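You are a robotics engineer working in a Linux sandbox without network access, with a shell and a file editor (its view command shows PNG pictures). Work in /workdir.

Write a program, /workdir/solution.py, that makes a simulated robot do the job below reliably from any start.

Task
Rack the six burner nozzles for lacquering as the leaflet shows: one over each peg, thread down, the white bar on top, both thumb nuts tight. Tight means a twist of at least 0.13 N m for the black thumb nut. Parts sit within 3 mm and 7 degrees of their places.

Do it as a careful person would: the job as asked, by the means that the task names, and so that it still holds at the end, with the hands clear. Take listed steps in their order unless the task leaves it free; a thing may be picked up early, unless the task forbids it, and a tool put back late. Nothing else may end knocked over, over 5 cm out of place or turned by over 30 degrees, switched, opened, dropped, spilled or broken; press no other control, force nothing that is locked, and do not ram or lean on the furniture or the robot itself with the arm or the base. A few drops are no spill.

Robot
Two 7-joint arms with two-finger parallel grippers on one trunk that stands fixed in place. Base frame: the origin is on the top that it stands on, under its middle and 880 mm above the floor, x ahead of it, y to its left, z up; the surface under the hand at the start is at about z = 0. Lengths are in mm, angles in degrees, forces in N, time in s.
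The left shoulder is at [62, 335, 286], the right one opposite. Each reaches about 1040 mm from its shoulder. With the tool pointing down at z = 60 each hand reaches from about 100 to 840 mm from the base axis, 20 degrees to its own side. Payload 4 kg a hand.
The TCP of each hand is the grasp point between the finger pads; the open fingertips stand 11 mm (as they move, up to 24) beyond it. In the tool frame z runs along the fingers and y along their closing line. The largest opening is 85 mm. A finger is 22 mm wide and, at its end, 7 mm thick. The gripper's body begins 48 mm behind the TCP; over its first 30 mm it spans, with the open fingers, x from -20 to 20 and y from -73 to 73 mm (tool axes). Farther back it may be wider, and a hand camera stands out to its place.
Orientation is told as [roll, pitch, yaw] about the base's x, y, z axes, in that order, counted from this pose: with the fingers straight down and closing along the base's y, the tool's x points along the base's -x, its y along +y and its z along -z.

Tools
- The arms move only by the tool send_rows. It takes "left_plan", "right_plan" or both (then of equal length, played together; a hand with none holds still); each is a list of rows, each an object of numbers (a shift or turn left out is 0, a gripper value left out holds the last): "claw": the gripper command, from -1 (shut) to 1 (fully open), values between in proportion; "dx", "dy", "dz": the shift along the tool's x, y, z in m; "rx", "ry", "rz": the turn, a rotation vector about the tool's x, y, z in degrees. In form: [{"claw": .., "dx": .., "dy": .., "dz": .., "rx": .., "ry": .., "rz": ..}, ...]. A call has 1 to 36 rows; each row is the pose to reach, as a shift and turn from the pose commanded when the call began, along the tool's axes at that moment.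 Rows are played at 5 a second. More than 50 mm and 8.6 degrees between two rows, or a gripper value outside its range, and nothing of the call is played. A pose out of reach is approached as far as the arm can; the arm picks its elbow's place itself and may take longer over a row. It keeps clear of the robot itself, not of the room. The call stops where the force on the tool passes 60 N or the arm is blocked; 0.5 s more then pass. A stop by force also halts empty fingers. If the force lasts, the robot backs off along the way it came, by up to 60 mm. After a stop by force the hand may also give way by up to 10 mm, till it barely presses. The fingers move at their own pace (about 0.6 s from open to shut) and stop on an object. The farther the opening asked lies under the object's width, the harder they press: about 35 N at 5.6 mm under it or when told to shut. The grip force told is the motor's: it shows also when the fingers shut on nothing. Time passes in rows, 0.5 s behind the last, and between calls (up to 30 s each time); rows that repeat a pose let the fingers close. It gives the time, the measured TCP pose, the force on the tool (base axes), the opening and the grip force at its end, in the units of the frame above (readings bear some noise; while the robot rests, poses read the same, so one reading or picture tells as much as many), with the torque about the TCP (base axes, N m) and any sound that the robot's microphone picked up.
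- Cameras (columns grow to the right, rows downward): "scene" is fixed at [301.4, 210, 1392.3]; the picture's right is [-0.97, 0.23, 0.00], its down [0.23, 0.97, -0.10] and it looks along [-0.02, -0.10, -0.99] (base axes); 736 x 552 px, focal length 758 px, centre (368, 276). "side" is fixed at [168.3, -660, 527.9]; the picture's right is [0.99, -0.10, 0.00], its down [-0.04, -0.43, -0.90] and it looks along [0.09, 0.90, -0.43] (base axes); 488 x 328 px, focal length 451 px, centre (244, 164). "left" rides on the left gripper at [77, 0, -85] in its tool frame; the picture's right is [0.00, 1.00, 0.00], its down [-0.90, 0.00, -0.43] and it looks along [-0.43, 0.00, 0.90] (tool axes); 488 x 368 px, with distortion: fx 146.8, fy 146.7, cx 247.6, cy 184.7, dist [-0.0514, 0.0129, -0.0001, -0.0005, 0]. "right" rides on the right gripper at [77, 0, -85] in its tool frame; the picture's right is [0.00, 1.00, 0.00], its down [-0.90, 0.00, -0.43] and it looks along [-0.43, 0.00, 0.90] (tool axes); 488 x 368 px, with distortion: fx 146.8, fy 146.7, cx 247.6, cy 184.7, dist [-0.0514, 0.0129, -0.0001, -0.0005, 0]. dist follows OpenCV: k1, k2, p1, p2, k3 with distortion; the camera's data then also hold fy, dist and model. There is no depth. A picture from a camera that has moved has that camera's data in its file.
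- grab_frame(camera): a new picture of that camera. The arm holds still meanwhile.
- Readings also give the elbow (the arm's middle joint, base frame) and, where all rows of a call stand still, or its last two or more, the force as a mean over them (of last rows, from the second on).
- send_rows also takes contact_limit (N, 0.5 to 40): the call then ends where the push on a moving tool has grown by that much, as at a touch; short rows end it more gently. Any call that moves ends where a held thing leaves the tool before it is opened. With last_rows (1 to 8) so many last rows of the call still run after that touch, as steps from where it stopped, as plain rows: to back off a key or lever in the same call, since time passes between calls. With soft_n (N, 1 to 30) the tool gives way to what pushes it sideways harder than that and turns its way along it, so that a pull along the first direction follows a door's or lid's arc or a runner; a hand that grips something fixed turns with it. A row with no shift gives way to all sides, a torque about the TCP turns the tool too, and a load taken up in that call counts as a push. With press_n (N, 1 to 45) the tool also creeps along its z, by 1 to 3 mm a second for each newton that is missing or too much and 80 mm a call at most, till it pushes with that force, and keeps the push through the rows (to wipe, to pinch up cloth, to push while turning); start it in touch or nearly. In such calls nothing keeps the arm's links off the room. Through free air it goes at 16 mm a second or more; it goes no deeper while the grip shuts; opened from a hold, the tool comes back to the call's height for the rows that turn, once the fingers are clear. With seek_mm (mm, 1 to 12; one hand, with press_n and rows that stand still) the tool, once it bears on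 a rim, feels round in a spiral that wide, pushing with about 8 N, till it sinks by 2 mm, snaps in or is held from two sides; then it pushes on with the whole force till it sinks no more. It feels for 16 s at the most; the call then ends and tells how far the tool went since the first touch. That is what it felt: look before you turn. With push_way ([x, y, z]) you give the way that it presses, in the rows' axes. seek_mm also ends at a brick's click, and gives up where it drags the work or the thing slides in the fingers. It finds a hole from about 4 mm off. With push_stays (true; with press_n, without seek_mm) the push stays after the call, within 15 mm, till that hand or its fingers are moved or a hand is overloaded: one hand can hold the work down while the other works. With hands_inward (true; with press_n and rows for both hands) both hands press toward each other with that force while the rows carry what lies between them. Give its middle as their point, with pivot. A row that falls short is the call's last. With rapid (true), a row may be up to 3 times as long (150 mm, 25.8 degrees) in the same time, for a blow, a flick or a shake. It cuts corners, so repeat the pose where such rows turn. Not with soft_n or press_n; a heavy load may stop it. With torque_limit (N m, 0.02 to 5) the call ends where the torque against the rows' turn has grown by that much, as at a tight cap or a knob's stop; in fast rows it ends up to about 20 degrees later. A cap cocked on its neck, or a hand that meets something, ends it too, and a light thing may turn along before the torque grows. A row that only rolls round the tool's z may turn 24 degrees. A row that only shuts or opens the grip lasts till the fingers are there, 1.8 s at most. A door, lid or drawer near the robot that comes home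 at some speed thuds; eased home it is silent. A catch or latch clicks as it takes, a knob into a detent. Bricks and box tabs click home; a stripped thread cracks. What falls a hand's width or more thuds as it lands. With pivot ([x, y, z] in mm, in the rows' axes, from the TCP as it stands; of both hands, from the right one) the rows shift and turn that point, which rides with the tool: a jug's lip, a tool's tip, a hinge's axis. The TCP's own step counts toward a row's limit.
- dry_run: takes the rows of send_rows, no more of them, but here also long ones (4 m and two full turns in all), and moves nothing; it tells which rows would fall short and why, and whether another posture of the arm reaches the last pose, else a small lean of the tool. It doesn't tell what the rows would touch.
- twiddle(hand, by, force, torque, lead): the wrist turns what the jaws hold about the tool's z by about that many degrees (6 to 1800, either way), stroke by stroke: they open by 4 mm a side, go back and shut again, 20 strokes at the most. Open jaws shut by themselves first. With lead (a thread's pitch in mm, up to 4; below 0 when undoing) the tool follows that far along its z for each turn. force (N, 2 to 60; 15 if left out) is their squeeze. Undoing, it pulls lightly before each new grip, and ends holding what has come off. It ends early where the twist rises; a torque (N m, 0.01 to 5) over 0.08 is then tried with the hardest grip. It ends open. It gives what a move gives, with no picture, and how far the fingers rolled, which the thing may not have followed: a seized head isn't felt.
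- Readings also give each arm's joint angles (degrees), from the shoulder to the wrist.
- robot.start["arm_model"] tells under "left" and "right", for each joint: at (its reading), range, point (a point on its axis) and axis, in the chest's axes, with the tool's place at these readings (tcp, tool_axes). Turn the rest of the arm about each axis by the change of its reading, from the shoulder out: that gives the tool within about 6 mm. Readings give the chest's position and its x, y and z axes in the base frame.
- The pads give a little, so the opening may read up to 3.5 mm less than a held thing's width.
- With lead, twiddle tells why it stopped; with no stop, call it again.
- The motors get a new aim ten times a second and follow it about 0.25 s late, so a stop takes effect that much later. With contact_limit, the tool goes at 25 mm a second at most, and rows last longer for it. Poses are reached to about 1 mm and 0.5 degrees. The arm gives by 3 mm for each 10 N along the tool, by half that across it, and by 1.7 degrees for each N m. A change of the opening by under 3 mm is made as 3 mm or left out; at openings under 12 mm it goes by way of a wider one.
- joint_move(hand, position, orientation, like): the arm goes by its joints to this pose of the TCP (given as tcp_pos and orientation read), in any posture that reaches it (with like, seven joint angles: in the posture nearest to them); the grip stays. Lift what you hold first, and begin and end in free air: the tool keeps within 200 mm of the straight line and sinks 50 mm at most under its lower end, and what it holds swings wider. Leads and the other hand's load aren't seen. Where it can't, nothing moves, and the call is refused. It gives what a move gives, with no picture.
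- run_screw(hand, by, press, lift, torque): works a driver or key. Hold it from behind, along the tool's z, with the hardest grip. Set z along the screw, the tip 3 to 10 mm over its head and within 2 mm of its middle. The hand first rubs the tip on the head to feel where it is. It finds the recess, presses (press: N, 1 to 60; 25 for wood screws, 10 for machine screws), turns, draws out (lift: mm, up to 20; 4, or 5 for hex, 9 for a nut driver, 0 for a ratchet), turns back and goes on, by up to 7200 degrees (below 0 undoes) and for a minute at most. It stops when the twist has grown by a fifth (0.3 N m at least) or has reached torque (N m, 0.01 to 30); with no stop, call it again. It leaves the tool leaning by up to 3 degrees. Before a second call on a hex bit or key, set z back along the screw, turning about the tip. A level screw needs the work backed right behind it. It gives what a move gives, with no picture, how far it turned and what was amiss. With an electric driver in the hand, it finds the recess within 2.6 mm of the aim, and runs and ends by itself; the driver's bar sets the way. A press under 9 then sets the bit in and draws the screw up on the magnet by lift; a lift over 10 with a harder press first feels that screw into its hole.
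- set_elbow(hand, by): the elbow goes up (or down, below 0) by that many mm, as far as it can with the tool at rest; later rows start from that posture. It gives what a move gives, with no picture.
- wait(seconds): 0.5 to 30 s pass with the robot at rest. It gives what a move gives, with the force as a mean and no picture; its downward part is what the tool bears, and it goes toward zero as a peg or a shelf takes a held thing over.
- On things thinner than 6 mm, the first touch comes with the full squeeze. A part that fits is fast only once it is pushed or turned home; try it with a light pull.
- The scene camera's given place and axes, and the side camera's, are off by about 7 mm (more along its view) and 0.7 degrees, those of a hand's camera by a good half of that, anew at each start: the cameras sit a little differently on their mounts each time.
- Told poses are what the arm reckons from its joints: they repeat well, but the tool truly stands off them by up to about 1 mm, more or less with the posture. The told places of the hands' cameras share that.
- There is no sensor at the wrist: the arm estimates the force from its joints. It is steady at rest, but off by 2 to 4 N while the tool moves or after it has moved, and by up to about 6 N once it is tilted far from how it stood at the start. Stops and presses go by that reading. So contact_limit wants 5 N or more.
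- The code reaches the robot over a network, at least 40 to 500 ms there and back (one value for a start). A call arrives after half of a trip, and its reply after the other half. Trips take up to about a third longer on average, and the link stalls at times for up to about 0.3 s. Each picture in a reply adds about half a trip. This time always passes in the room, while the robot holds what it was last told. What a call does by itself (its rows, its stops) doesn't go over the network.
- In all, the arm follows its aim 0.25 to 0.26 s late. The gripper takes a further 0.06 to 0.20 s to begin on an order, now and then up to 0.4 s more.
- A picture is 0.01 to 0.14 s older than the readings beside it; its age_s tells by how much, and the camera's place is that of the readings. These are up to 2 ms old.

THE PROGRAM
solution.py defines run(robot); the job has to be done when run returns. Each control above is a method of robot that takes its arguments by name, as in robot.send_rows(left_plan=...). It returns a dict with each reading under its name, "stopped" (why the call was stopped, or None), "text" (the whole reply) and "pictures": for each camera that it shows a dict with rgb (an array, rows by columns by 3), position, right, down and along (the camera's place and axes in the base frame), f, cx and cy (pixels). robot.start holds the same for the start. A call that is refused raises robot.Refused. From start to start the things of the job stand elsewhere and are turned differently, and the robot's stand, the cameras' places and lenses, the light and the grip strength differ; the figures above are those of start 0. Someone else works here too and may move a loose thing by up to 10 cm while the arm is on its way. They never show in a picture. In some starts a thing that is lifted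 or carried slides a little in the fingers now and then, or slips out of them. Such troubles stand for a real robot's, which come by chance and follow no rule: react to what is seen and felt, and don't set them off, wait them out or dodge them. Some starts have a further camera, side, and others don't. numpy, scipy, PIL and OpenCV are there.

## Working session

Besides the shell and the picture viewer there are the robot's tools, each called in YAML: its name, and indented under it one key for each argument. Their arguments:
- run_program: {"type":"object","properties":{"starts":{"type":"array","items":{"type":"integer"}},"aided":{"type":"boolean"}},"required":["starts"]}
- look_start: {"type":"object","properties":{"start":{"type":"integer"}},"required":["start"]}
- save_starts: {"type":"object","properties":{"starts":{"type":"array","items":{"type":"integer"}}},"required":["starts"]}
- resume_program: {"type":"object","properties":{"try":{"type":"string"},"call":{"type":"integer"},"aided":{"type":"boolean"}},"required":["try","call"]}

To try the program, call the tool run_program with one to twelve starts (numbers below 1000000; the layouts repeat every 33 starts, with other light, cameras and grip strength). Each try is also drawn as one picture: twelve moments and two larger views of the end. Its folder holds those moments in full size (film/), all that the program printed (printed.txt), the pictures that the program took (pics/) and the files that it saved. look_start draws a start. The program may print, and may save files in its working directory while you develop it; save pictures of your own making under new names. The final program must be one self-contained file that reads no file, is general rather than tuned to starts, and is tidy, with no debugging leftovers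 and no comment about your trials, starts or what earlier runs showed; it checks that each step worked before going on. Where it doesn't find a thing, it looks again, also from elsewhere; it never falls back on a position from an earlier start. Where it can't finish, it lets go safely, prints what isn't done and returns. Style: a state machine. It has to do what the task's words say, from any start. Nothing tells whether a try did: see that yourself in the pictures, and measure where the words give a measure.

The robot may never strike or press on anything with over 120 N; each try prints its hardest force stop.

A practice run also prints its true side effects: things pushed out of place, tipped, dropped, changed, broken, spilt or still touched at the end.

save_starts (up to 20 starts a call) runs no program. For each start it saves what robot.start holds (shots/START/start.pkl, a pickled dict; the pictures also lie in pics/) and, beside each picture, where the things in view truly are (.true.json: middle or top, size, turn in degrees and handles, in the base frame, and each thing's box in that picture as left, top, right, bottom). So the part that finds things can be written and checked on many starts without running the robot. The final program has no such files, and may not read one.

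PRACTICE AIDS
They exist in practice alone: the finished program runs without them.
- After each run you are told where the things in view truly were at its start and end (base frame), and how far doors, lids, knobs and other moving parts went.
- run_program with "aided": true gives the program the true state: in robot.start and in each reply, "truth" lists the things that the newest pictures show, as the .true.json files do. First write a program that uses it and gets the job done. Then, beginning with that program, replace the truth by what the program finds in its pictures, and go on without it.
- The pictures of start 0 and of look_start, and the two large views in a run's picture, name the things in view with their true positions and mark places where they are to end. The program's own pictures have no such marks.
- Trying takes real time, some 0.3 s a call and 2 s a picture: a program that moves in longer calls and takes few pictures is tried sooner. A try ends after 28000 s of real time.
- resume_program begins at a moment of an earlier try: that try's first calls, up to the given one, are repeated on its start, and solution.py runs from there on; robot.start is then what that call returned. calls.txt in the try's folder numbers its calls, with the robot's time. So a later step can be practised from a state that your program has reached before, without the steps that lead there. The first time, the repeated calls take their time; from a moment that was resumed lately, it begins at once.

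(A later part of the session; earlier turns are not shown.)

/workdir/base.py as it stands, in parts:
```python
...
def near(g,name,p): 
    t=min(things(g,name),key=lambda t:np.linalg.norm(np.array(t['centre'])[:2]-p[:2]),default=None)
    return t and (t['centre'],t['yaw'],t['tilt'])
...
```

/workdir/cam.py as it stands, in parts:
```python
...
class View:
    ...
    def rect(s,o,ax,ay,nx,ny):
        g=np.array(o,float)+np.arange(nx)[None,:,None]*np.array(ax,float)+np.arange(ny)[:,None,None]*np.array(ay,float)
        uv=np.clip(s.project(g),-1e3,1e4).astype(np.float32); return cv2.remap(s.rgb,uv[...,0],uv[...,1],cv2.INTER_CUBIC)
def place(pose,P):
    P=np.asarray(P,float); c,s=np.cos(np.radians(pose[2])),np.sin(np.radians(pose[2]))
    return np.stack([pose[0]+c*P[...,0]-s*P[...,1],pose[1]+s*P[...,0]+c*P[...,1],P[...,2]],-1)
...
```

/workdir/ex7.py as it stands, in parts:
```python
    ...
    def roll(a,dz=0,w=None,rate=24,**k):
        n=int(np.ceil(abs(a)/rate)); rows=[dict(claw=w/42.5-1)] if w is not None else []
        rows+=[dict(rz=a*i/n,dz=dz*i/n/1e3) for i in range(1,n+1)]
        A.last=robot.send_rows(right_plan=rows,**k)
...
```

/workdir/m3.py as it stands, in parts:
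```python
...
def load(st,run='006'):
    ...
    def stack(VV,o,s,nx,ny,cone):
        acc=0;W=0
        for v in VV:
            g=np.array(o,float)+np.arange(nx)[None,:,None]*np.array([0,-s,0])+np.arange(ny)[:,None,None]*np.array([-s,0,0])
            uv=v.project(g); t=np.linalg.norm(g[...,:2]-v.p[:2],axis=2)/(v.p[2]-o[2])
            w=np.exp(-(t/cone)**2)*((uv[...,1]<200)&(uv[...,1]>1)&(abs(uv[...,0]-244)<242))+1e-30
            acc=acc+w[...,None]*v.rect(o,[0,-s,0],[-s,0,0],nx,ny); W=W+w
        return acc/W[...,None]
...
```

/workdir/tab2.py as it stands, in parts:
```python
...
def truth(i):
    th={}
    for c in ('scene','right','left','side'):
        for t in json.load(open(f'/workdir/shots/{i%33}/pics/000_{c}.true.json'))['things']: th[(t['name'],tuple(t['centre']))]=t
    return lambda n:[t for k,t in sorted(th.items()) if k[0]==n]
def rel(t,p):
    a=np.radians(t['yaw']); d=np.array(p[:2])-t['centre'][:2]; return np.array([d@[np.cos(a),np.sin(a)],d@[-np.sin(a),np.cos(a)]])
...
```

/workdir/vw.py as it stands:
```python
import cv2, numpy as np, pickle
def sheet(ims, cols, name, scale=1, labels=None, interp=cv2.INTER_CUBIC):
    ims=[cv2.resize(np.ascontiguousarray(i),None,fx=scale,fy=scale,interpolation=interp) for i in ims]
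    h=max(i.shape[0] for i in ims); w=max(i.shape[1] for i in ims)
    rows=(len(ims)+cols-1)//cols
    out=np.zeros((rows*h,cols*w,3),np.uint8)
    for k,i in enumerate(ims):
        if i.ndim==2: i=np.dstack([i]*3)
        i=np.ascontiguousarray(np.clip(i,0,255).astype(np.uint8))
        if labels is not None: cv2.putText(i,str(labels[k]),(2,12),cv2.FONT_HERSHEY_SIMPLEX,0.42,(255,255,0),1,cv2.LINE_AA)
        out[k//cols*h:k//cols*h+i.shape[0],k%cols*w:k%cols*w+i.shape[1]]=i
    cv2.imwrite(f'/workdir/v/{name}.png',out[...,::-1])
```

View /workdir/v/a.png

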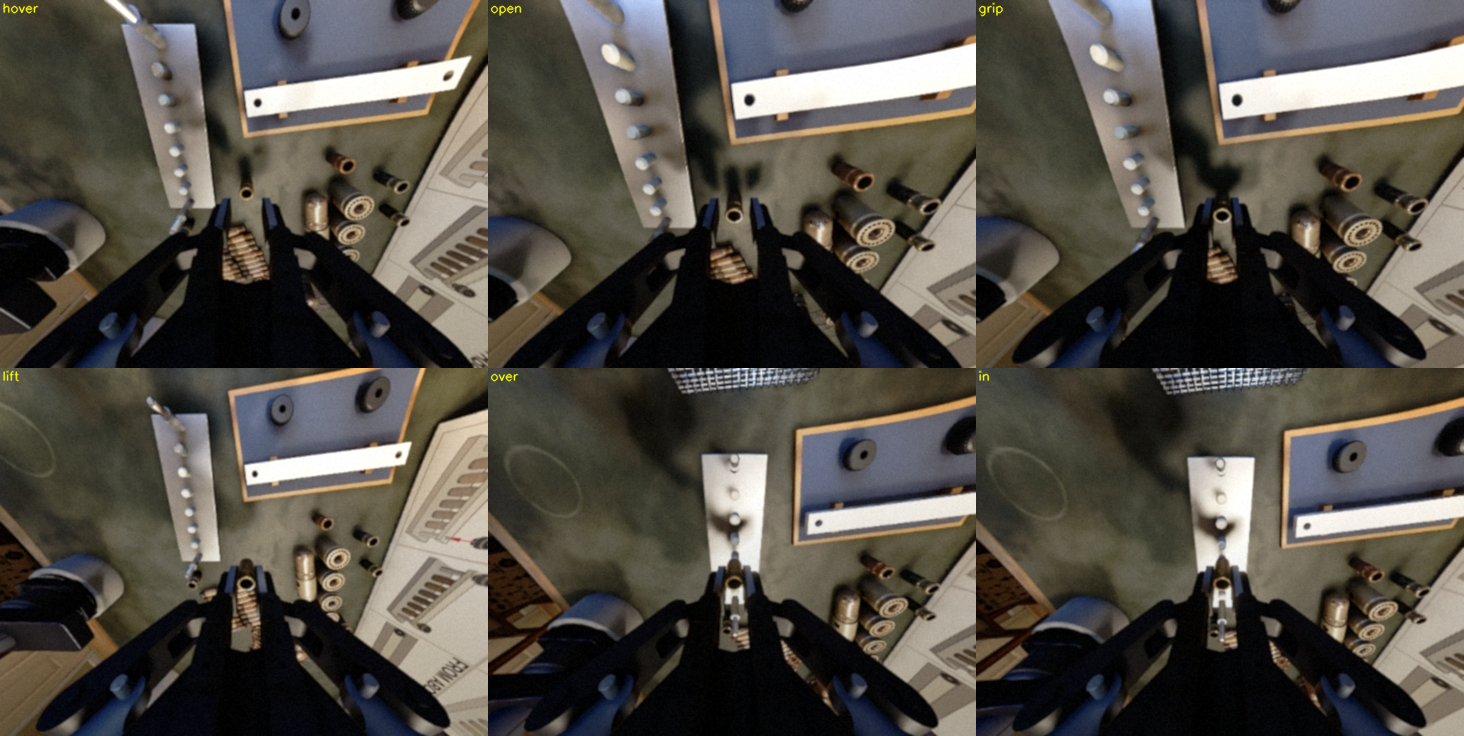

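View /workdir/v/b.png

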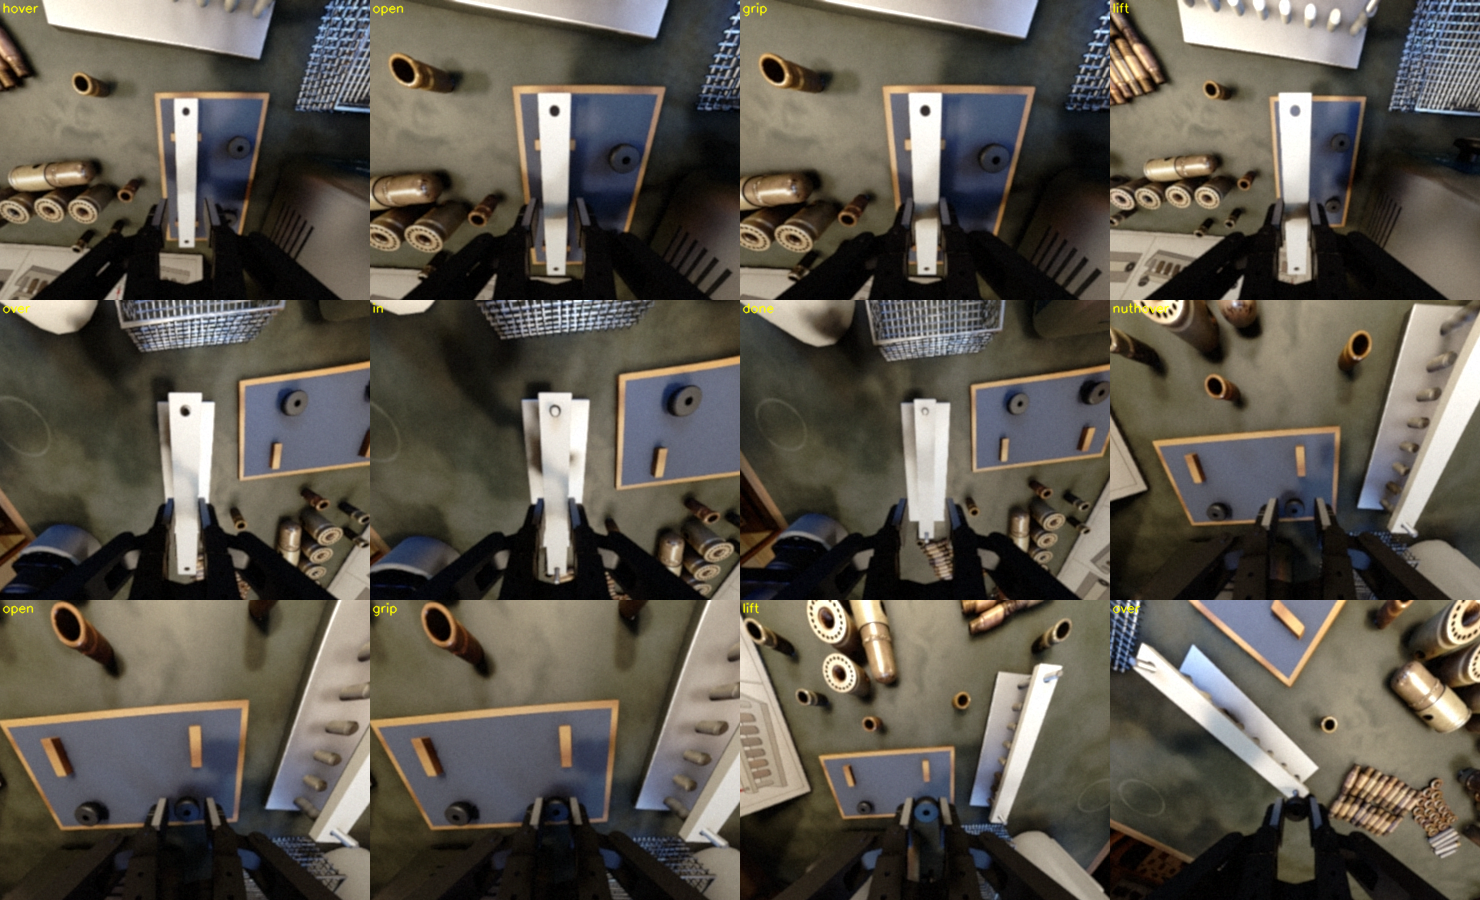

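```bash
cd /workdir && python - <<'E'
from cam import *; from vw import *; from tab2 import truth
ims=[]
for i in (4,6,13,28):
    s=pickle.load(open(f'shots/{i}/start.pkl','rb')); t=truth(i)('nozzle rack leaflet')[0]
    v=View(s['pictures']['scene']); a=np.radians(t['yaw']); u=np.array([np.cos(a),np.sin(a),0]); w=np.array([np.sin(a),-np.cos(a),0])
    ims.append(v.rect(np.array(t['centre'])-u*220-w*110,u*.6,w*.6,733,367))
sheet(ims,2,'a')
print(s['arm_model']['right'])
print(s['pictures']['right'].keys())
E
```

```text
{'at': [-30.94, 31.61, -67.75, 86.53, 29.38, 81.53, 141.9], 'range': [[-175.0, 175.0], [-126.0, 126.0], [-175.0, 175.0], [2.0, 145.0], [-175.0, 175.0], [-117.0, 117.0], [-175.0, 175.0]], 'point': [[60.0, -330.0, -128.3], [57.2, -334.6, 0.0], [148.5, -396.8, 179.2], [240.0, -448.8, 361.5], [399.2, -316.9, 334.0], [481.5, -252.1, 318.5], [481.5, -251.9, 151.0]], 'axis': [[0.0, 0.0, 1.0], [0.5142, 0.8577, 0.0], [-0.4495, 0.2695, -0.8516], [-0.4814, 0.73, 0.4851], [-0.7783, -0.6106, 0.1465], [-0.6173, 0.7868, -0.0002], [-0.0007, -0.0003, 1.0]], 'slides': [False, False, False, False, False, False, False], 'tcp': [481.6, -251.9, 9.0], 'tool_axes': [[-1.0, -0.0002, -0.0007], [-0.0002, 1.0, 0.0003], [0.0007, 0.0003, -1.0]]}
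dict_keys(['position', 'right', 'down', 'along', 'f', 'cx', 'cy', 'fy', 'dist', 'model', 'age_s', 'rgb'])
```

View /workdir/v/a.png

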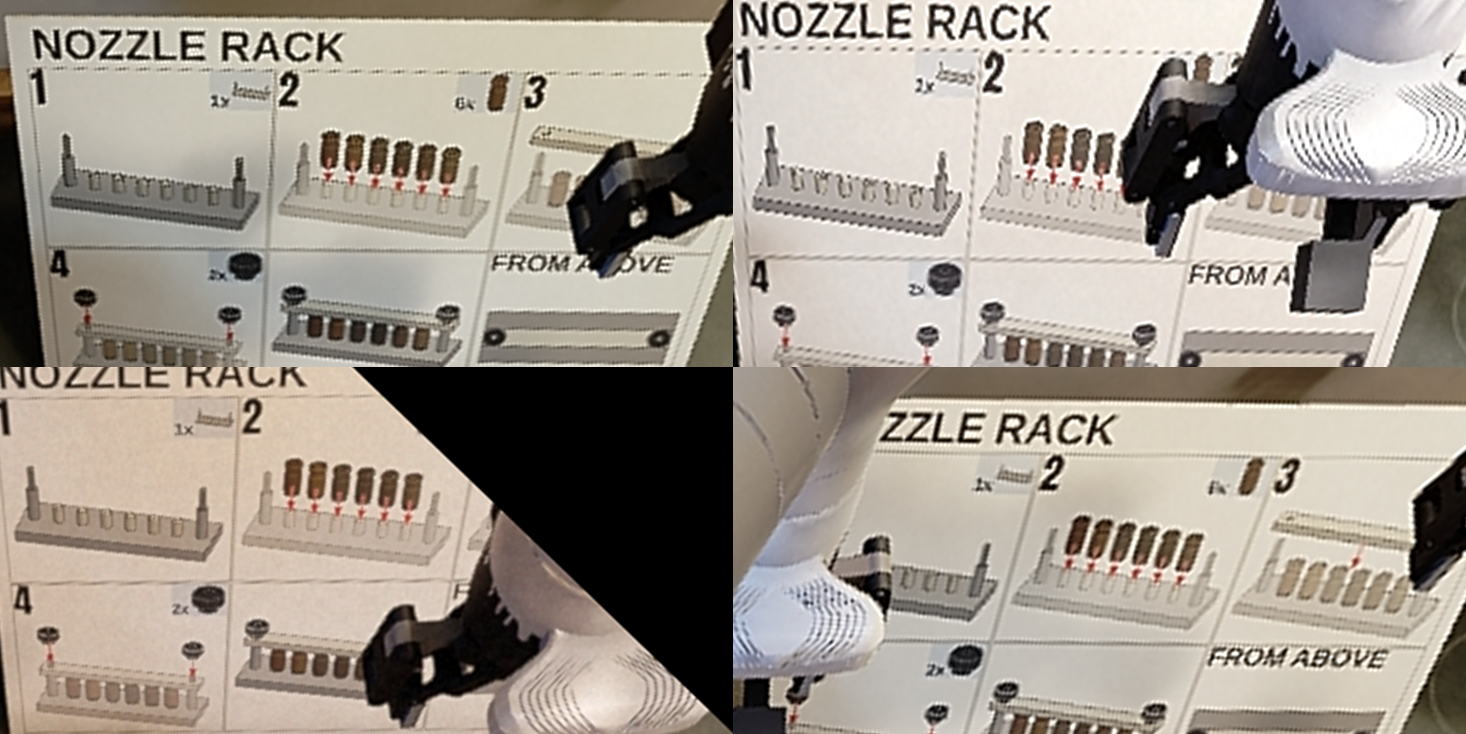

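```bash
cd /workdir && df -h . | tail -1; du -sh runs shots; python - <<'E'
from tab2 import *
import json
names={}
for i in range(33):
    th={}
    for c in ('scene','right','left','side'):
        try:
            for t in json.load(open(f'/workdir/shots/{i}/pics/000_{c}.true.json'))['things']: th[(t['name'],tuple(t['centre']))]=t
        except FileNotFoundError: pass
    b=truth(i)('white keeper bar')[0]
    for t in th.values(): names.setdefault(t['name'],[]).append(np.r_[rel(b,t['centre']),t['size'],t['centre'][:2],t['yaw']])
for k,v in names.items(): v=np.array(v); print(k,len(v),v[:,:2].min(0),v[:,:2].max(0),v[0,2:5],v[:,5:].min(0),v[:,5:].max(0))
J=[];P=[]
for i in range(33):
    s=pickle.load(open(f'shots/{i}/start.pkl','rb')); J.append(s['right_joint angles']+s['left_joint angles']); P.append(s['right_tcp_pos']+s['right_orientation']+s['left_tcp_pos']+s['left_orientation'])
print(np.min(J,0),np.max(J,0),np.min(P,0),np.max(P,0),sep='\n')
E
cat runs/011_start0/printed.txt | cut -c1-170 | tail -22
```

```text
/dev/vda        252G  1.8G   80G   3% /
230M	runs
137M	shots
2625 200.4 [197.1  68.6  82.1] 0.25 -136.0 59.0 -86.0 [190.0, 146.0]
2640 202.0 [197.4  68.5  82.2] 0.06 -137.0 59.0 -86.0 [190.0, 146.0]
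2655 203.5 [197.3  68.3  82.4] 0.07 -137.0 59.0 -86.0 [190.0, 146.0]
2670 205.1 [196.4  67.9  82.2] 0.17 -138.0 59.0 -86.0 [190.0, 146.0]
2685 206.7 [196.9  67.4  82.2] 0.11 -138.0 59.0 -87.0 [189.0, 146.0]
2700 208.3 [196.6  66.7  82.1] 0.33 -138.0 59.0 -87.0 [189.0, 146.0]
2715 209.9 [195.6  66.7  82.2] 0.42 -139.0 59.0 -87.0 [189.0, 146.0]
2730 211.5 [194.9  67.   82.2] 0.26 -139.0 59.0 -87.0 [190.0, 146.0]
2745 219.2 [196.3  67.   82.6] 0.3 -139.0 59.0 -87.0 [190.0, 147.0]
2760 220.9 [195.3  67.3  82.3] 0.26 -139.0 59.0 -87.0 [190.0, 147.0]
2775 222.4 [194.9  67.8  82.2] 0.19 -140.0 59.0 -86.0 [190.0, 147.0]
2790 224.0 [194.7  67.7  82.4] 0.25 -140.0 60.0 -86.0 [190.0, 147.0]
2805 225.6 [194.7  69.3  82.2] 0.0 -140.0 59.0 -86.0 [190.0, 147.0]
2820 227.2 [195.   69.6  82.2] 0.31 -140.0 59.0 -86.0 [190.0, 147.0]
2835 228.8 [196.   69.5  82. ] 0.25 -141.0 59.0 -86.0 [190.0, 147.0]
2850 230.4 [196.4  69.4  81.9] 0.1 -141.0 59.0 -86.0 [190.0, 147.0]
2865 232.0 [197.2  69.1  82. ] 0.25 -141.0 59.0 -86.0 [190.0, 147.0]
2880 234.4 [196.9  68.3  82.3] -0.07 -142.0 59.0 -87.0 [190.0, 147.0]
2895 236.0 [197.2  67.7  81.8] 0.17 -142.0 59.0 -87.0 [190.0, 147.0]
2910 237.7 [196.2  67.6  81.7] 0.23 -142.0 59.0 -87.0 [190.0, 147.0]
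2925 239.3 [195.8  67.3  81.5] 0.26 -142.0 59.0 -87.0 [190.0, 147.0]
2940 241.2 [195.2  67.3  81.2] 0.07 -143.0 59.0 -87.0 [190.0, 147.0]Traceback (most recent call last):
  File "<stdin>", line 11, in <module>
KeyError: 'size'
```

```bash
cd /workdir && python - <<'E'
from tab2 import *
import json
names={}
for i in range(33):
    th={}
    for c in ('scene','right','left','side'):
        try:
            for t in json.load(open(f'/workdir/shots/{i}/pics/000_{c}.true.json'))['things']: th[(t['name'],tuple(t['centre']))]=t
        except FileNotFoundError: pass
    b=truth(i)('white keeper bar')[0]
    for t in th.values():
        if 'size' in t: names.setdefault(t['name'],[]).append(np.r_[rel(b,t['centre']),t['size'],t['centre'][:2],t['yaw']])
for k,v in names.items(): v=np.array(v); print(k,len(v),v[:,:2].min(0),v[:,:2].max(0),v[0,2:5],v[:,5:].min(0),v[:,5:].max(0))
J=[];P=[]
for i in range(33):
    s=pickle.load(open(f'shots/{i}/start.pkl','rb')); J.append(list(s['right_joint angles'])+list(s['left_joint angles'])); P.append(np.r_[s['right_tcp_pos'],s['right_orientation'],s['left_tcp_pos'],s['left_orientation']])
print(np.min(J,0),np.max(J,0),np.min(P,0),np.max(P,0),sep='\n')
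E
head -40 runs/011_start0/printed.txt | cut -c1-100; cat ex7.py | head -30
```

```text
steel lacquering rack 33 [-168.  -49.] [-142.   17.] [178.  60.  66.] [ 177.   36. -111.] [275. 341. -75.]
burner nozzle 198 [-251. -302.] [110.  -3.] [16. 16. 34.] [ 110. -183. -179.] [502. 319. 180.]
white keeper bar 33 [0. 0.] [0. 0.] [176.  20.   8.] [334.  37. -10.] [420. 387.  17.]
black thumb nut 66 [-46.  52.] [46. 54.] [22. 22. 16.] [284.  81.  80.] [472. 447. 107.]
cleaner lid 33 [  4. 232.] [ 51. 252.] [262. 162.  31.] [ 308.  279. -100.] [476. 623. -79.]
ultrasonic cleaner 26 [  4. 234.] [ 51. 252.] [265. 165. 210.] [ 332.  279. -100.] [476. 582. -79.]
ultrasonic cleaner plug 18 [317. 247.] [351. 300.] [36. 40. 43.] [623. 330. -96.] [758. 625. -79.]
air chamber 65 [ -16. -278.] [  44. -103.] [30. 30. 42.] [ 365. -226. -178.] [433. 114.  12.]
domed cap 10 [ -29. -401.] [ -21. -294.] [28. 28. 51.] [ 342. -194.  -95.] [383.  89. -79.]
lid 13 [-37. 439.] [ 18. 454.] [32. 32. 16.] [288. 525. -96.] [458. 752. -79.]
17 mm spanner 6 [ 278. -176.] [ 313. -152.] [215.  39.  11.] [ 641. -164.  157.] [693.  79. 178.]
19 mm spanner 4 [ 269. -404.] [ 299. -381.] [235.  44.  12.] [ 632. -390.  158.] [ 647. -299.  167.]
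nozzle rack leaflet 5 [ 203. -186.] [ 218. -126.] [420. 173. 231.] [ 564. -125. -102.] [605. -60. -89.]
short domed cap 1 [ -58. -413.] [ -58. -413.] [27. 27. 40.] [347. -30. -79.] [347. -30. -79.]
bottle of cleaning concentrate 2 [ -1. 440.] [ -0. 454.] [ 64.  64. 168.] [339. 525. -96.] [458. 642. -86.]
[ -31.   13.  -68.   67.   -2.   67.  130.  -49.  -40.  -91.   80.  -32.   66. -161.]
[ 54.  33.   5.  94.  30.  88. 143. 119.  34.  78. 104.  38.  96. 164.]
[ 369. -252.  244.   -0.   -0.   -0.  370.  170.  247.   -0.   -0.   -0.]
[491.  55. 351.   0.   0.   0. 521. 586. 352.   0.   0.   0.]
420 82.5 [196.6  68.6  87.2] 0.09 174.0 65.0 -85.0 [190.0, 146.0]
1050 107.0 [197.1  69.4  85.5] -0.05 -97.0 64.0 -85.0 [191.0, 146.0]
1680 130.8 [196.3  68.2  83.6] -0.05 -7.0 62.0 -86.0 [190.0, 146.0]
2310 153.6 [196.3  68.2  81.5] -0.09 83.0 60.0 -86.0 [190.0, 146.0]
2325 160.0 [196.4  68.3  81.5] -0.08 68.0 60.0 -86.0 [190.0, 146.0]
2340 161.6 [196.4  68.3  81.4] 0.03 53.0 60.0 -86.0 [190.0, 146.0]
2355 163.2 [196.4  68.3  81.4] -0.06 38.0 60.0 -86.0 [190.0, 146.0]
2370 164.9 [196.3  68.3  81.3] -0.1 23.0 60.0 -86.0 [190.0, 146.0]
2385 166.7 [196.3  68.3  81.3] -0.02 8.0 60.0 -86.0 [190.0, 146.0]
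2400 168.3 [196.3  68.4  81.2] 0.01 -7.0 60.0 -86.0 [190.0, 146.0]
2415 169.9 [196.3  68.3  81.2] -0.13 -22.0 60.0 -86.0 [190.0, 146.0]
2430 171.5 [196.3  68.4  81.1] 0.05 -37.0 60.0 -86.0 [190.0, 146.0]
2445 173.9 [196.3  68.5  81.1] 0.0 -51.0 60.0 -86.0 [190.0, 146.0]
2460 175.5 [196.3  68.4  81. ] -0.2 -67.0 60.0 -86.0 [190.0, 146.0]
2475 177.2 [196.2  68.5  81.2] 0.01 -82.0 60.0 -86.0 [190.0, 146.0]
2490 178.8 [196.2  68.3  81. ] 0.06 -97.0 60.0 -86.0 [190.0, 146.0]
2505 180.4 [196.2  68.4  81.4] 0.03 -112.0 60.0 -86.0 [190.0, 146.0]
2520 182.0 [196.7  68.4  81.7] 0.07 -126.0 60.0 -86.0 [191.0, 146.0]
2535 189.9 [196.2  68.5  81.3] 0.07 -131.0 59.0 -86.0 [191.0, 146.0]
2550 191.6 [196.3  68.6  81.2] 0.17 -132.0 59.0 -86.0 [190.0, 146.0]
2565 194.0 [196.1  68.5  81.2] 0.04 -132.0 59.0 -86.0 [190.0, 146.0]
2580 195.6 [196.1  68.4  81.3] 0.25 -135.0 59.0 -86.0 [190.0, 146.0]
2595 197.2 [196.5  68.8  81.4] 0.23 -136.0 59.0 -86.0 [191.0, 146.0]
2610 198.8 [197.2  68.6  81.9] 0.08 -136.0 59.0 -86.0 [191.0, 146.0]
2625 200.4 [197.1  68.6  82.1] 0.25 -136.0 59.0 -86.0 [190.0, 146.0]
2640 202.0 [197.4  68.5  82.2] 0.06 -137.0 59.0 -86.0 [190.0, 146.0]
2655 203.5 [197.3  68.3  82.4] 0.07 -137.0 59.0 -86.0 [190.0, 146.0]
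2670 205.1 [196.4  67.9  82.2] 0.17 -138.0 59.0 -86.0 [190.0, 146.0]
2685 206.7 [196.9  67.4  82.2] 0.11 -138.0 59.0 -87.0 [189.0, 146.0]
2700 208.3 [196.6  66.7  82.1] 0.33 -138.0 59.0 -87.0 [189.0, 146.0]
2715 209.9 [195.6  66.7  82.2] 0.42 -139.0 59.0 -87.0 [189.0, 146.0]
2730 211.5 [194.9  67.   82.2] 0.26 -139.0 59.0 -87.0 [190.0, 146.0]
2745 219.2 [196.3  67.   82.6] 0.3 -139.0 59.0 -87.0 [190.0, 147.0]
2760 220.9 [195.3  67.3  82.3] 0.26 -139.0 59.0 -87.0 [190.0, 147.0]
2775 222.4 [194.9  67.8  82.2] 0.19 -140.0 59.0 -86.0 [190.0, 147.0]
2790 224.0 [194.7  67.7  82.4] 0.25 -140.0 60.0 -86.0 [190.0, 147.0]
2805 225.6 [194.7  69.3  82.2] 0.0 -140.0 59.0 -86.0 [190.0, 147.0]
2820 227.2 [195.   69.6  82.2] 0.31 -140.0 59.0 -86.0 [190.0, 147.0]
2835 228.8 [196.   69.5  82. ] 0.25 -141.0 59.0 -86.0 [190.0, 147.0]
2850 230.4 [196.4  69.4  81.9] 0.1 -141.0 59.0 -86.0 [190.0, 147.0]
def main(robot):
    A=Arm(robot,'right')
    def roll(a,dz=0,w=None,rate=24,**k):
        n=int(np.ceil(abs(a)/rate)); rows=[dict(claw=w/42.5-1)] if w is not None else []
        rows+=[dict(rz=a*i/n,dz=dz*i/n/1e3) for i in range(1,n+1)]
        A.last=robot.send_rows(right_plan=rows,**k)
    def rep(tot):
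        g=robot.grab_frame(camera='right'); n=near(g,'thumb',A.p); r=near(g,'steel',A.p)
        ex=[l for l in A.last['text'].split('\n') if not l.startswith(('clock','left','right','chest'))]
        print(tot,A.last['clock'],A.p,A['moment'][2],n[1],n[0][2],r[1],r[0][:2],*ex); return r[1]
    roll(-100,w=32); tot=0
    for k in range(11):
        roll(210,210/360,w=0); tot+=210
        if k%3==1: rep(tot)
        roll(-210,w=32)
    for j in range(3):
        A.last=robot.send_rows(right_plan=[dict(claw=-1.)])
        for k in range(14):
            roll(15,rate=8); tot+=15
            if abs(rep(tot)+85)>20: 
                A.last=robot.send_rows(right_plan=[dict(claw=-.25)]); rep(tot); return
        roll(-210,w=32)
```

```bash
cd /workdir && mkdir -p src && cat > src/a_geometry.py <<'E'
"""Rack six burner nozzles, lay the keeper bar on them and tighten both thumb nuts.

Lengths are in mm and angles in degrees, in the base frame. A tool pose is
[x, y, z, yaw, lean about x, lean about y]; a frame on the bench is [x, y, yaw].
"""
import itertools

import cv2
import numpy as np
from scipy import ndimage, optimize
from scipy.spatial.transform import Rotation

# The parts.
PLATE_SIZE, PLATE_TOP = (178.0, 60.0), 10.0
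PEGS, PEG_TOP = (55.0, 33.0, 11.0, -11.0, -33.0, -55.0), 28.0
STUDS, STUD_TOP = (78.0, -78.0), 66.0
NOZZLE_WIDTH, NOZZLE_HEIGHT, NOZZLE_BORE = 16.0, 34.0, 4.9
BAR_SIZE, BAR_THICKNESS, BAR_HOLE = (176.0, 20.0), 8.0, 3.5
BAR_TOP_ON_BOARD, BAR_TOP_ON_RACK = 27.0, 52.0
BOARD_SIZE, BOARD_TOP = (190.0, 90.0), 9.0
NUT_WIDTH, NUT_HEIGHT, NUT_BORE, NUT_PITCH = 22.0, 16.0, 2.7, 1.0

# The hand.
CAMERA_OUT, CAMERA_BACK = 77.0, 85.0
LAST_FREE_ROW = 196
TRAVEL_HEIGHT = 125.0


# ---------------------------------------------------------------- geometry

def heading(yaw):
    return np.array([np.cos(np.radians(yaw)), np.sin(np.radians(yaw))])


def wrap(angle, period=360.0):
    return (angle + period / 2) % period - period / 2


def from_frame(frame, points):
    """Points (2-D or 3-D) given in a frame on the bench, in the base frame."""
    out = np.array(points, float)
    out[..., :2] = out[..., :2] @ np.array([heading(frame[2]), heading(frame[2] + 90)]) + frame[:2]
    return out


def to_frame(frame, points):
    out = np.array(points, float)
    out[..., :2] = (out[..., :2] - frame[:2]) @ np.array([heading(frame[2]), heading(frame[2] + 90)]).T
    return out


def pose(xy, z, yaw, lean=(0.0, 0.0)):
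    return np.array([xy[0], xy[1], z, yaw, lean[0], lean[1]], float)


def at_height(tool, z):
    return pose(tool, z, tool[3], tool[4:])


def camera_over(xy, z, yaw):
    """The upright pose with the TCP at height z and the hand camera right above xy."""
    return pose(np.asarray(xy[:2]) + CAMERA_OUT * heading(yaw), z, yaw)


def lean_toward(direction, angle):
    """The lean that takes the wrist toward this compass direction."""
    return angle * heading(direction + 90)


def tool_axes(tool):
    turn = Rotation.from_rotvec([tool[4], tool[5], 0], degrees=True) * Rotation.from_euler("z", tool[3], degrees=True)
    return turn.as_matrix() @ np.diag([-1.0, 1.0, -1.0])


def from_tool(tool, points):
    return np.asarray(points, float) @ tool_axes(tool).T + tool[:3]


def to_tool(tool, points):
    return (np.asarray(points, float) - tool[:3]) @ tool_axes(tool)


def grid(frame, half_size, step, z):
    """Points of a level grid round a frame: columns run along its x, rows along its y."""
    x, y = (step * np.arange(-round(half / step), round(half / step) + 1) for half in half_size)
    return from_frame(frame, np.dstack([*np.meshgrid(x, y), np.full((len(y), len(x)), z)]))
E
cat > src/b_vision.py <<'E'


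# ------------------------------------------------------------------ vision

class View:
    """A picture of a hand camera. The mount is that camera's shift and turn off its told place."""

    def __init__(self, picture, tool, mount):
        self.tool = tool
        colour = picture["rgb"].astype(np.float32)
        self.grey = colour.mean(axis=2)
        self.log = np.log(colour + 15)
        self.told_position = np.array(picture["position"], float)
        left, _, right = np.linalg.svd(np.column_stack([picture["right"], picture["down"], picture["along"]]))
        self.told_axes = left @ right
        self.focal = np.array([picture["f"], picture.get("fy", picture["f"])], float)
        self.centre = np.array([picture["cx"], picture["cy"]]) - 0.5
        self.distortion = np.array(picture.get("dist", np.zeros(5)), float)
        self.remount(mount)

    def remount(self, mount):
        self.position = self.told_position + self.told_axes @ mount[:3]
        self.axes = self.told_axes @ Rotation.from_rotvec(mount[3:], degrees=True).as_matrix()

    @property
    def lightness(self):
        return self.log.mean(axis=2)

    @property
    def blueness(self):
        return self.log[..., 2] - self.log[..., 0]

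    def project(self, points):
        local = (np.asarray(points, float) - self.position) @ self.axes
        x, y = (np.clip(local[..., i] / np.maximum(local[..., 2], 1e-3), -4, 4) for i in (0, 1))
        k1, k2, p1, p2, k3 = self.distortion
        r = x * x + y * y
        gain = 1 + r * (k1 + r * (k2 + r * k3))
        bent = [x * gain + 2 * p1 * x * y + p2 * (r + 2 * x * x), y * gain + p1 * (r + 2 * y * y) + 2 * p2 * x * y]
        return np.stack(bent, axis=-1) * self.focal + self.centre

    def slant(self, points):
        """Tangent of the angle off the vertical under which the points are seen."""
        offset = np.asarray(points) - self.position
        return np.hypot(offset[..., 0], offset[..., 1]) / np.maximum(-offset[..., 2], 1)

    def slide(self, point, z):
        """Where the line of sight through a point is at height z."""
        return self.position + (point - self.position) * (z - self.position[2]) / (point[2] - self.position[2])

    def sample(self, points, image, between_fingers=False):
        """The image at a 2-D array of points, and which of them are in sight."""
        u, v = np.moveaxis(self.project(points).astype(np.float32), -1, 0)
        last_row = image.shape[0] - 2 if between_fingers else LAST_FREE_ROW
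        seen = (u > 1) & (u < image.shape[1] - 2) & (v > 1) & (v < last_row)
        return cv2.remap(image, u, v, cv2.INTER_LINEAR, borderMode=cv2.BORDER_REPLICATE), seen


def peaks(score, least, spacing):
    """Indices of the local maxima of a map, best first."""
    found = np.argwhere((score > least) & (score == ndimage.maximum_filter(score, spacing)))
    return sorted(map(tuple, found), key=lambda index: -score[index])


def search_rectangle(view, image, size, z):
    """The level rectangle of this size that stands out best from its surroundings: (score, frame)."""
    step, best = 2.0, (-1.0, None)
    radius = 1.3 * (view.position[2] - z)
    plan, seen = view.sample(grid([*view.position[:2], 0], (radius, radius), step, z), image)
    seen = ndimage.minimum_filter(seen, 5).astype(np.float32)
    middle = len(plan) // 2
    half = [round(side / step / 2) for side in size]
    for yaw in np.arange(-90.0, 90.0, 2.5):
        turn = cv2.getRotationMatrix2D((middle, middle), yaw, 1)
        turned, valid = (cv2.warpAffine(layer, turn, plan.shape) for layer in (plan, seen))
        sides = []
        for axis, reach, window in ((0, half[1], (2 * half[0] - 3, 1)), (1, half[0], (1, 2 * half[1] - 3))):
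            rise = np.clip((np.roll(turned, -2, axis) - np.roll(turned, 2, axis)) / 0.4, -1, 1) * valid
            rise = cv2.blur(rise, window)
            sides += [np.roll(rise, reach, axis), -np.roll(rise, -reach, axis)]
        score = (np.min(sides, axis=0) + np.mean(sides, axis=0)) / 2
        if score.max() > best[0]:
            row, column = np.unravel_index(cv2.blur(score, (3, 3)).argmax(), score.shape)
            centre = from_frame([*view.position[:2], yaw], step * np.array([column - middle, row - middle]))
            best = (float(score.max()), np.array([*centre, yaw]))
    return best


def strongest_rise(profiles, offsets, smoothing):
    """For each row of samples, the offset at which it rises most steeply and that slope."""
    slope = ndimage.gaussian_filter1d(profiles, smoothing, axis=1, order=1, mode="nearest") / (offsets[1] - offsets[0])
    top, height = slope.argmax(axis=1), slope.max(axis=1)
    weight = np.maximum(slope - 0.5 * height[:, None], 0)
    run = np.cumsum(weight == 0, axis=1)
    weight = weight * (run == run[np.arange(len(run)), top][:, None]) + 1e-9
    return weight @ offsets / weight.sum(axis=1), height


def robust_solve(matrix, values, scale, damping):
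    """Damped least squares that discounts outliers: (solution, residuals)."""
    weight = np.ones(len(values))
    for _ in range(8):
        weighted = matrix * weight[:, None]
        solution = np.linalg.solve(weighted.T @ matrix + np.diag(damping), weighted.T @ values)
        residuals = values - matrix @ solution
        weight = 1 / (1 + (residuals / scale) ** 2)
    return solution, residuals


def fit_rectangle(view, frame, size, z, reaches=(6, 3, 2.5), ridge=0.0):
    """Fit the outline of a light rectangle: (frame, share of it that was found, its excess in size).

    The middle of both short sides is left out over a half width of ridge.
    """
    along = np.linspace(4 - size[0] / 2, size[0] / 2 - 4, 30)
    across = np.linspace(ridge + 1, size[1] / 2 - 4, 5)
    rim = [(x, s * size[1] / 2, z, 0, s, 0) for s in (-1, 1) for x in along]
    rim += [(s * size[0] / 2, t * y, z, s, 0, 0) for s in (-1, 1) for t in (-1, 1) for y in across]
    points, normals = np.hsplit(np.array(rim), 2)
    lever = np.radians(points[:, 0] * normals[:, 1] - points[:, 1] * normals[:, 0])
    matrix = np.column_stack([normals[:, :2], lever, np.ones(len(points))])
    frame = np.array(frame, float)
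    for reach in reaches:
        offsets = np.arange(-reach - 1, reach + 1.01, 0.2)
        profiles, seen = view.sample(from_frame(frame, points[:, None] + offsets[:, None] * normals[:, None]), view.grey)
        shift, slope = strongest_rise(-profiles, offsets, 3)
        seen = seen.all(axis=1)
        use = seen & (slope > 5)
        if use.sum() < 20:
            return frame, 0.0, 0.0
        change, residuals = robust_solve(matrix[use], shift[use], reach / 10, [0.01] * 4)
        frame = np.array([*from_frame(frame, change[:2]), frame[2] + change[2]])
    return frame, np.sum(np.abs(residuals) < 0.6) / seen.sum(), change[3]


def fit_circle(view, centre, radius, reach=2.5, image=None):
    """Fit a level circle that is darker inside than outside: (centre, radius, scatter)."""
    centre = np.array(centre, float)
    spokes = np.column_stack([heading(np.arange(0, 360, 15)).T, np.zeros(24)])
    radii = np.arange(max(radius - reach - 1, 0), radius + reach, 0.1)
    matrix = np.column_stack([spokes[:, :2], np.ones(24)])
    for _ in range(4):
        profiles, _ = view.sample(centre + radii[:, None] * spokes[:, None], view.grey if image is None else image, True)
        found, _ = strongest_rise(profiles, radii, 5)
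        change, residuals = robust_solve(matrix, found, 0.3, [1e-6] * 3)
        centre[:2] += change[:2]
    return centre, change[2], np.median(np.abs(residuals))


def ring_contrast(plan, step, inner, outer):
    """By how much a ring of radius outer is lighter, on its darker half, than the band inner within it."""
    span = round((outer + 2) / step)
    y, x = np.mgrid[-span:span + 1, -span:span + 1] * step
    radius, angle = np.hypot(x, y), np.arctan2(y, x)
    kernels = [np.exp(4 * np.cos(angle - k * np.pi / 4) - (radius - outer) ** 2) for k in range(8)]
    kernels.append(1.0 * ((radius >= inner[0]) & (radius <= inner[1])))
    *sectors, core = (cv2.filter2D(plan, -1, kernel / kernel.sum()) for kernel in kernels)
    return np.log((np.sort(sectors, axis=0)[:4].mean(axis=0) + 10) / (core + 10))


def bore_score(view, points, step, between_fingers=False):
    """How much each point of a grid looks like a nozzle's dark bore in its bright rim, and where it is in sight."""
    plan, seen = view.sample(points, view.grey, between_fingers)
    seen = ndimage.minimum_filter(seen, round(15 / step))
    return ring_contrast(plan, step, (0, 3.7), 6.6) * seen, seen


def locate_bore(view, near, radius):
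    """The nozzle bore that shows best within a radius of a point, at the point's height: (centre, score)."""
    points = grid([near[0], near[1], 0], (radius + 10, radius + 10), 0.5, near[2])
    score, _ = bore_score(view, points, 0.5, True)
    score[np.linalg.norm(points - near, axis=2) > radius] = -1
    best = np.unravel_index(score.argmax(), score.shape)
    centre, _, scatter = fit_circle(view, points[best], NOZZLE_BORE)
    sharp = scatter < 0.4 and np.linalg.norm(centre - points[best]) < 2
    return centre if sharp else points[best], float(score[best])


def calibrate(views, mount):
    """The camera mount under which the bores seen from different places and yaws coincide, or None."""
    owners, rays = [], []
    for index, view in enumerate(views):
        points = grid([*view.position[:2], 0], (180, 180), 1.0, NOZZLE_HEIGHT)
        score = bore_score(view, points, 1.0)[0] * (view.slant(points) < 1.0)
        for peak in peaks(score, 0.6, 13)[:8]:
            centre, radius, scatter = fit_circle(view, points[peak], NOZZLE_BORE)
            if scatter < 0.25 and abs(radius - NOZZLE_BORE) < 0.7:
                owners.append(index)
                rays.append((centre - view.position) @ view.axes)
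    if len(rays) < 10:
        return None
    owners, rays = np.array(owners), np.array(rays)
    axes = np.array([views[index].told_axes for index in owners])
    positions = np.array([views[index].told_position for index in owners])

    def gaps(trial):
        origin = positions + axes @ trial[:3]
        way = np.einsum("nij,nj->ni", axes, Rotation.from_rotvec(trial[3:], degrees=True).apply(rays))
        spots = origin[:, :2] + way[:, :2] * (NOZZLE_HEIGHT - origin[:, 2:]) / way[:, 2:]
        return spots[first] - spots[second]

    first, second = np.nonzero(owners[:, None] < owners)
    trials = [mount + [x, 0.9 * y, 0.43 * y, 0, 0, 0] for x in range(-16, 17, 2) for y in range(-16, 17, 2)]
    mount = max(trials, key=lambda trial: np.exp(-np.sum(gaps(trial) ** 2, axis=1) / 18).sum())
    for gate in (8.0, 4.0, 1.5):
        same = np.linalg.norm(gaps(mount), axis=1) < gate
        mount = optimize.least_squares(lambda trial: np.r_[gaps(trial)[same].ravel(), trial[:3] / 20, trial[3:] / 2],
                                       mount, loss="cauchy", f_scale=gate / 5).x
    return mount if np.sum(np.linalg.norm(gaps(mount), axis=1) < 0.8) >= 20 else None


def find_nozzles(views, frame, half_size):
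    """Places where the views agree on a bore at a standing nozzle's height, best first: [(xy, score)]."""
    points = grid(frame, half_size, 1.0, NOZZLE_HEIGHT)
    total, weights = 0.0, 0.4
    for view in views:
        score, seen = bore_score(view, points, 1.0)
        weight = seen * np.exp(-(view.slant(points) / 0.8) ** 2)
        total, weights = total + weight * score, weights + weight
    score = total / weights
    return [(points[peak][:2], float(score[peak])) for peak in peaks(score, 0.45, 15)]


class Clutter:
    """What stands high enough on the mat to be in the fingers' way, carved out of several views."""

    STEP = 1.5

    def __init__(self, views):
        self.masks = [(view, self.not_mat(view)) for view in views]

    @staticmethod
    def not_mat(view):
        log = cv2.GaussianBlur(view.log, (0, 0), 0.8)
        redness, lightness = log[..., 0] - log[..., 1], log.mean(axis=2)
        slope = np.hypot(*np.gradient(cv2.GaussianBlur(lightness, (0, 0), 1.0)))
        rough = cv2.dilate(slope, np.ones((9, 9)))[:LAST_FREE_ROW]
        mat = np.nonzero(rough <= np.percentile(rough, 25))
        cues = [(redness - np.median(redness[mat]) - 0.04) / 0.08, (lightness - np.median(lightness[mat]) - 0.3) / 0.25,
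                (slope - 0.05) / 0.08]
        mask = np.clip(np.max(cues, axis=0), 0, 1).astype(np.float32)
        return cv2.morphologyEx(mask, cv2.MORPH_CLOSE, cv2.getStructuringElement(cv2.MORPH_ELLIPSE, (7, 7)))

    def obstacles(self, xy, heights=(15, 21)):
        """Points round xy that no view shows to be free at these heights."""
        solid = True
        for z in heights:
            points, belief = grid([xy[0], xy[1], 0], (60, 60), self.STEP, z), 1.0
            for view, mask in self.masks:
                taken, seen = view.sample(points, mask)
                belief = belief * np.where(seen & (view.slant(points) < 1.1), 0.25 + 0.75 * taken, 1)
            solid = solid & (belief > 0.3)
        return points[solid][:, :2]
E
cat > t1.py <<'E'
exec(open('src/a_geometry.py').read()+open('src/b_vision.py').read())
from vw import *; from tab2 import truth
import time
np.set_printoptions(suppress=True,linewidth=200,precision=2)
ims=[]
for st in (0,14,26):
    D=pickle.load(open(f'runs/006_start{st}/log.pkl','rb')); L=[l for l in D['log'] if l['tag']!='scene']
    V=[View(l['pictures']['right'],None,np.zeros(6)) for l in L]; g=truth(st)
    print(st,[(t['centre'],t['yaw']) for t in g('steel lacquering rack')+g('white keeper bar')])
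    t0=time.time()
    for v,l in zip(V,L):
        if l['tag']=='over':
            print(search_rectangle(v,v.lightness,PLATE_SIZE,10),search_rectangle(v,v.lightness,BAR_SIZE,27),search_rectangle(v,v.blueness,BOARD_SIZE,9),time.time()-t0)
    S=[v for v,l in zip(V,L) if l['tag'] in('survey','rack')]
    m=calibrate(S,np.zeros(6)); print(m,time.time()-t0)
    for v in V: v.remount(m)
    T=np.array([t['centre'][:2] for t in g('burner nozzle')]); b=g('white keeper bar')[0]; bf=np.array([*b['centre'][:2],b['yaw']]); r=g('steel lacquering rack')[0]
    print([(round(s,2),round(float(np.linalg.norm(T-p,axis=1).min()),1)) for p,s in find_nozzles(S,[*from_frame(bf,[-70,-150]),bf[2]],(240,210))][:12],time.time()-t0)
    for v,l in zip(V,L):
        if l['tag']=='rack': print(fit_rectangle(v,[*r['centre'][:2],r['yaw']],PLATE_SIZE,10,ridge=12))
        if l['tag']=='bar':
            f=fit_rectangle(v,bf,BAR_SIZE,27); print('bar',f)
            P=grid(f[0],(110,90),.4,9); ims.append(v.sample(P,l['pictures']['right']['rgb'])[0])
sheet(ims[:3],3,'a')
E
python t1.py
```

```text
0 [([190.0, 147.0, 33.0], -85.0), ([344.0, 200.0, 23.0], 12.0)]
(0.8916257619857788, array([187.44, 143.46, -82.5 ])) (1.0, array([337.38, 195.93,  12.5 ])) (0.2705955505371094, array([339.97, 222.44,  10.  ])) 0.9329595565795898
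[ 0.72  3.19 -3.84 -0.47 -0.05  0.43] 2.302525520324707
[(1.64, 0.2), (1.62, 0.8), (1.58, 0.8), (1.54, 0.5), (1.42, 0.2), (1.36, 0.5), (0.83, 48.7), (0.81, 66.8), (0.68, 81.2), (0.63, 50.1), (0.54, 71.8)] 4.065933465957642
bar (array([343.85, 200.1 ,  12.23]), np.float64(0.9875), np.float64(0.9724150239784335))
bar (array([344.29, 199.73,  12.25]), np.float64(1.0), np.float64(0.4008144118649466))
(array([190.48, 146.36, -85.37]), np.float64(0.9), np.float64(-0.3026499049330656))
(array([190.  , 146.28, -85.29]), np.float64(0.9875), np.float64(-0.19633059633633546))
(array([190.36, 145.57, -85.28]), np.float64(1.0), np.float64(-0.27596506469765786))
(array([189.45, 146.1 , -85.37]), np.float64(0.9625), np.float64(0.04256332423191764))
(array([189.95, 146.28, -85.41]), np.float64(0.9625), np.float64(-0.10335771700085475))
(array([189.92, 146.17, -85.31]), np.float64(1.0), np.float64(0.1321217495328656))
(array([189.93, 146.39, -85.26]), np.float64(0.972972972972973), np.float64(0.040978186818029214))
(array([190.41, 146.32, -85.25]), np.float64(1.0), np.float64(-0.34427887677053315))
bar (array([344.35, 200.09,  12.22]), np.float64(0.8888888888888888), np.float64(1.628596994368136))
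14 [([222.0, 106.0, 33.0], -94.0), ([387.0, 146.0, 23.0], -3.0)]
(0.8383831977844238, array([228.35, 105.93,  87.5 ])) (0.651881754398346, array([364.4, -55.6, -90. ])) (0.3482261002063751, array([280.4, 466.4,   0. ])) 0.9138734340667725
[ 1.26 -5.74  0.14  0.13 -0.1  -0.15] 2.250491142272949
[(1.77, 0.7), (1.56, 0.4), (1.55, 0.9), (1.44, 0.7), (1.38, 0.7), (1.25, 0.6), (0.77, 72.9), (0.74, 57.9), (0.67, 58.8), (0.63, 64.2)] 3.9605770111083984
bar (array([387.24, 146.03,  -2.63]), np.float64(1.0), np.float64(1.0125404575435055))
bar (array([387.55, 146.02,  -2.76]), np.float64(1.0), np.float64(0.40314040724625466))
(array([222.01, 106.8 , -93.57]), np.float64(0.975), np.float64(-0.16732048742156705))
(array([222.03, 106.65, -93.57]), np.float64(1.0), np.float64(-0.0278147997128797))
(array([221.92, 106.01, -93.5 ]), np.float64(1.0), np.float64(-0.251094507377699))
(array([221.89, 106.48, -93.57]), np.float64(0.975), np.float64(0.22564322566575407))
(array([221.71, 106.6 , -93.57]), np.float64(0.9875), np.float64(0.04366393660114629))
(array([222., 106., -94.]), 0.0, 0.0)
(array([221.8 , 106.69, -93.55]), np.float64(0.9295774647887324), np.float64(0.2312106463392069))
(array([222.22, 106.43, -93.47]), np.float64(1.0), np.float64(-0.2596183292629531))
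bar (array([386.78, 144.85,  -2.64]), np.float64(0.6612903225806451), np.float64(1.7719267583086893))
26 [([215.0, 118.0, 33.0], -79.0), ([356.0, 188.0, 23.0], 10.0)]
(0.8247643113136292, array([214.72, 122.53, -77.5 ])) (0.9999935030937195, array([357.94, 192.01,  10.  ])) (0.3249446749687195, array([357.87, 217.4 ,  15.  ])) 0.9641594886779785
[-2.47 -0.36  1.06  0.17  0.04 -0.42] 2.3293039798736572
[(1.73, 0.7), (1.63, 0.5), (1.62, 0.7), (1.61, 1.0), (1.53, 0.5), (1.2, 1.1), (0.98, 67.9), (0.85, 64.5), (0.66, 69.6), (0.63, 82.4), (0.54, 53.9), (0.46, 59.0)] 4.011492013931274
bar (array([355.89, 188.66,   9.76]), np.float64(0.9855072463768116), np.float64(1.0035859550434778))
bar (array([355.91, 188.43,   9.65]), np.float64(1.0), np.float64(0.4146414171986046))
(array([214.73, 119.06, -78.77]), np.float64(0.8375), np.float64(-0.34845068839048304))
(array([214.69, 118.98, -78.73]), np.float64(0.9125), np.float64(-0.2076537987559765))
(array([215.29, 118.02, -78.74]), np.float64(1.0), np.float64(-0.31614375398215516))
(array([214.42, 119.5 , -78.74]), np.float64(0.925), np.float64(0.052843499776445174))
(array([214.41, 118.81, -78.79]), np.float64(0.975), np.float64(-0.09626856463406028))
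(array([215., 118., -79.]), 0.0, 0.0)
(array([214.29, 119.25, -78.75]), np.float64(0.9577464788732394), np.float64(0.00010040532622482421))
(array([214.95, 119.03, -78.78]), np.float64(1.0), np.float64(-0.3024438777343878))
bar (array([356.8 , 188.37,   9.72]), np.float64(0.8955223880597015), np.float64(1.7579865200320142))
```

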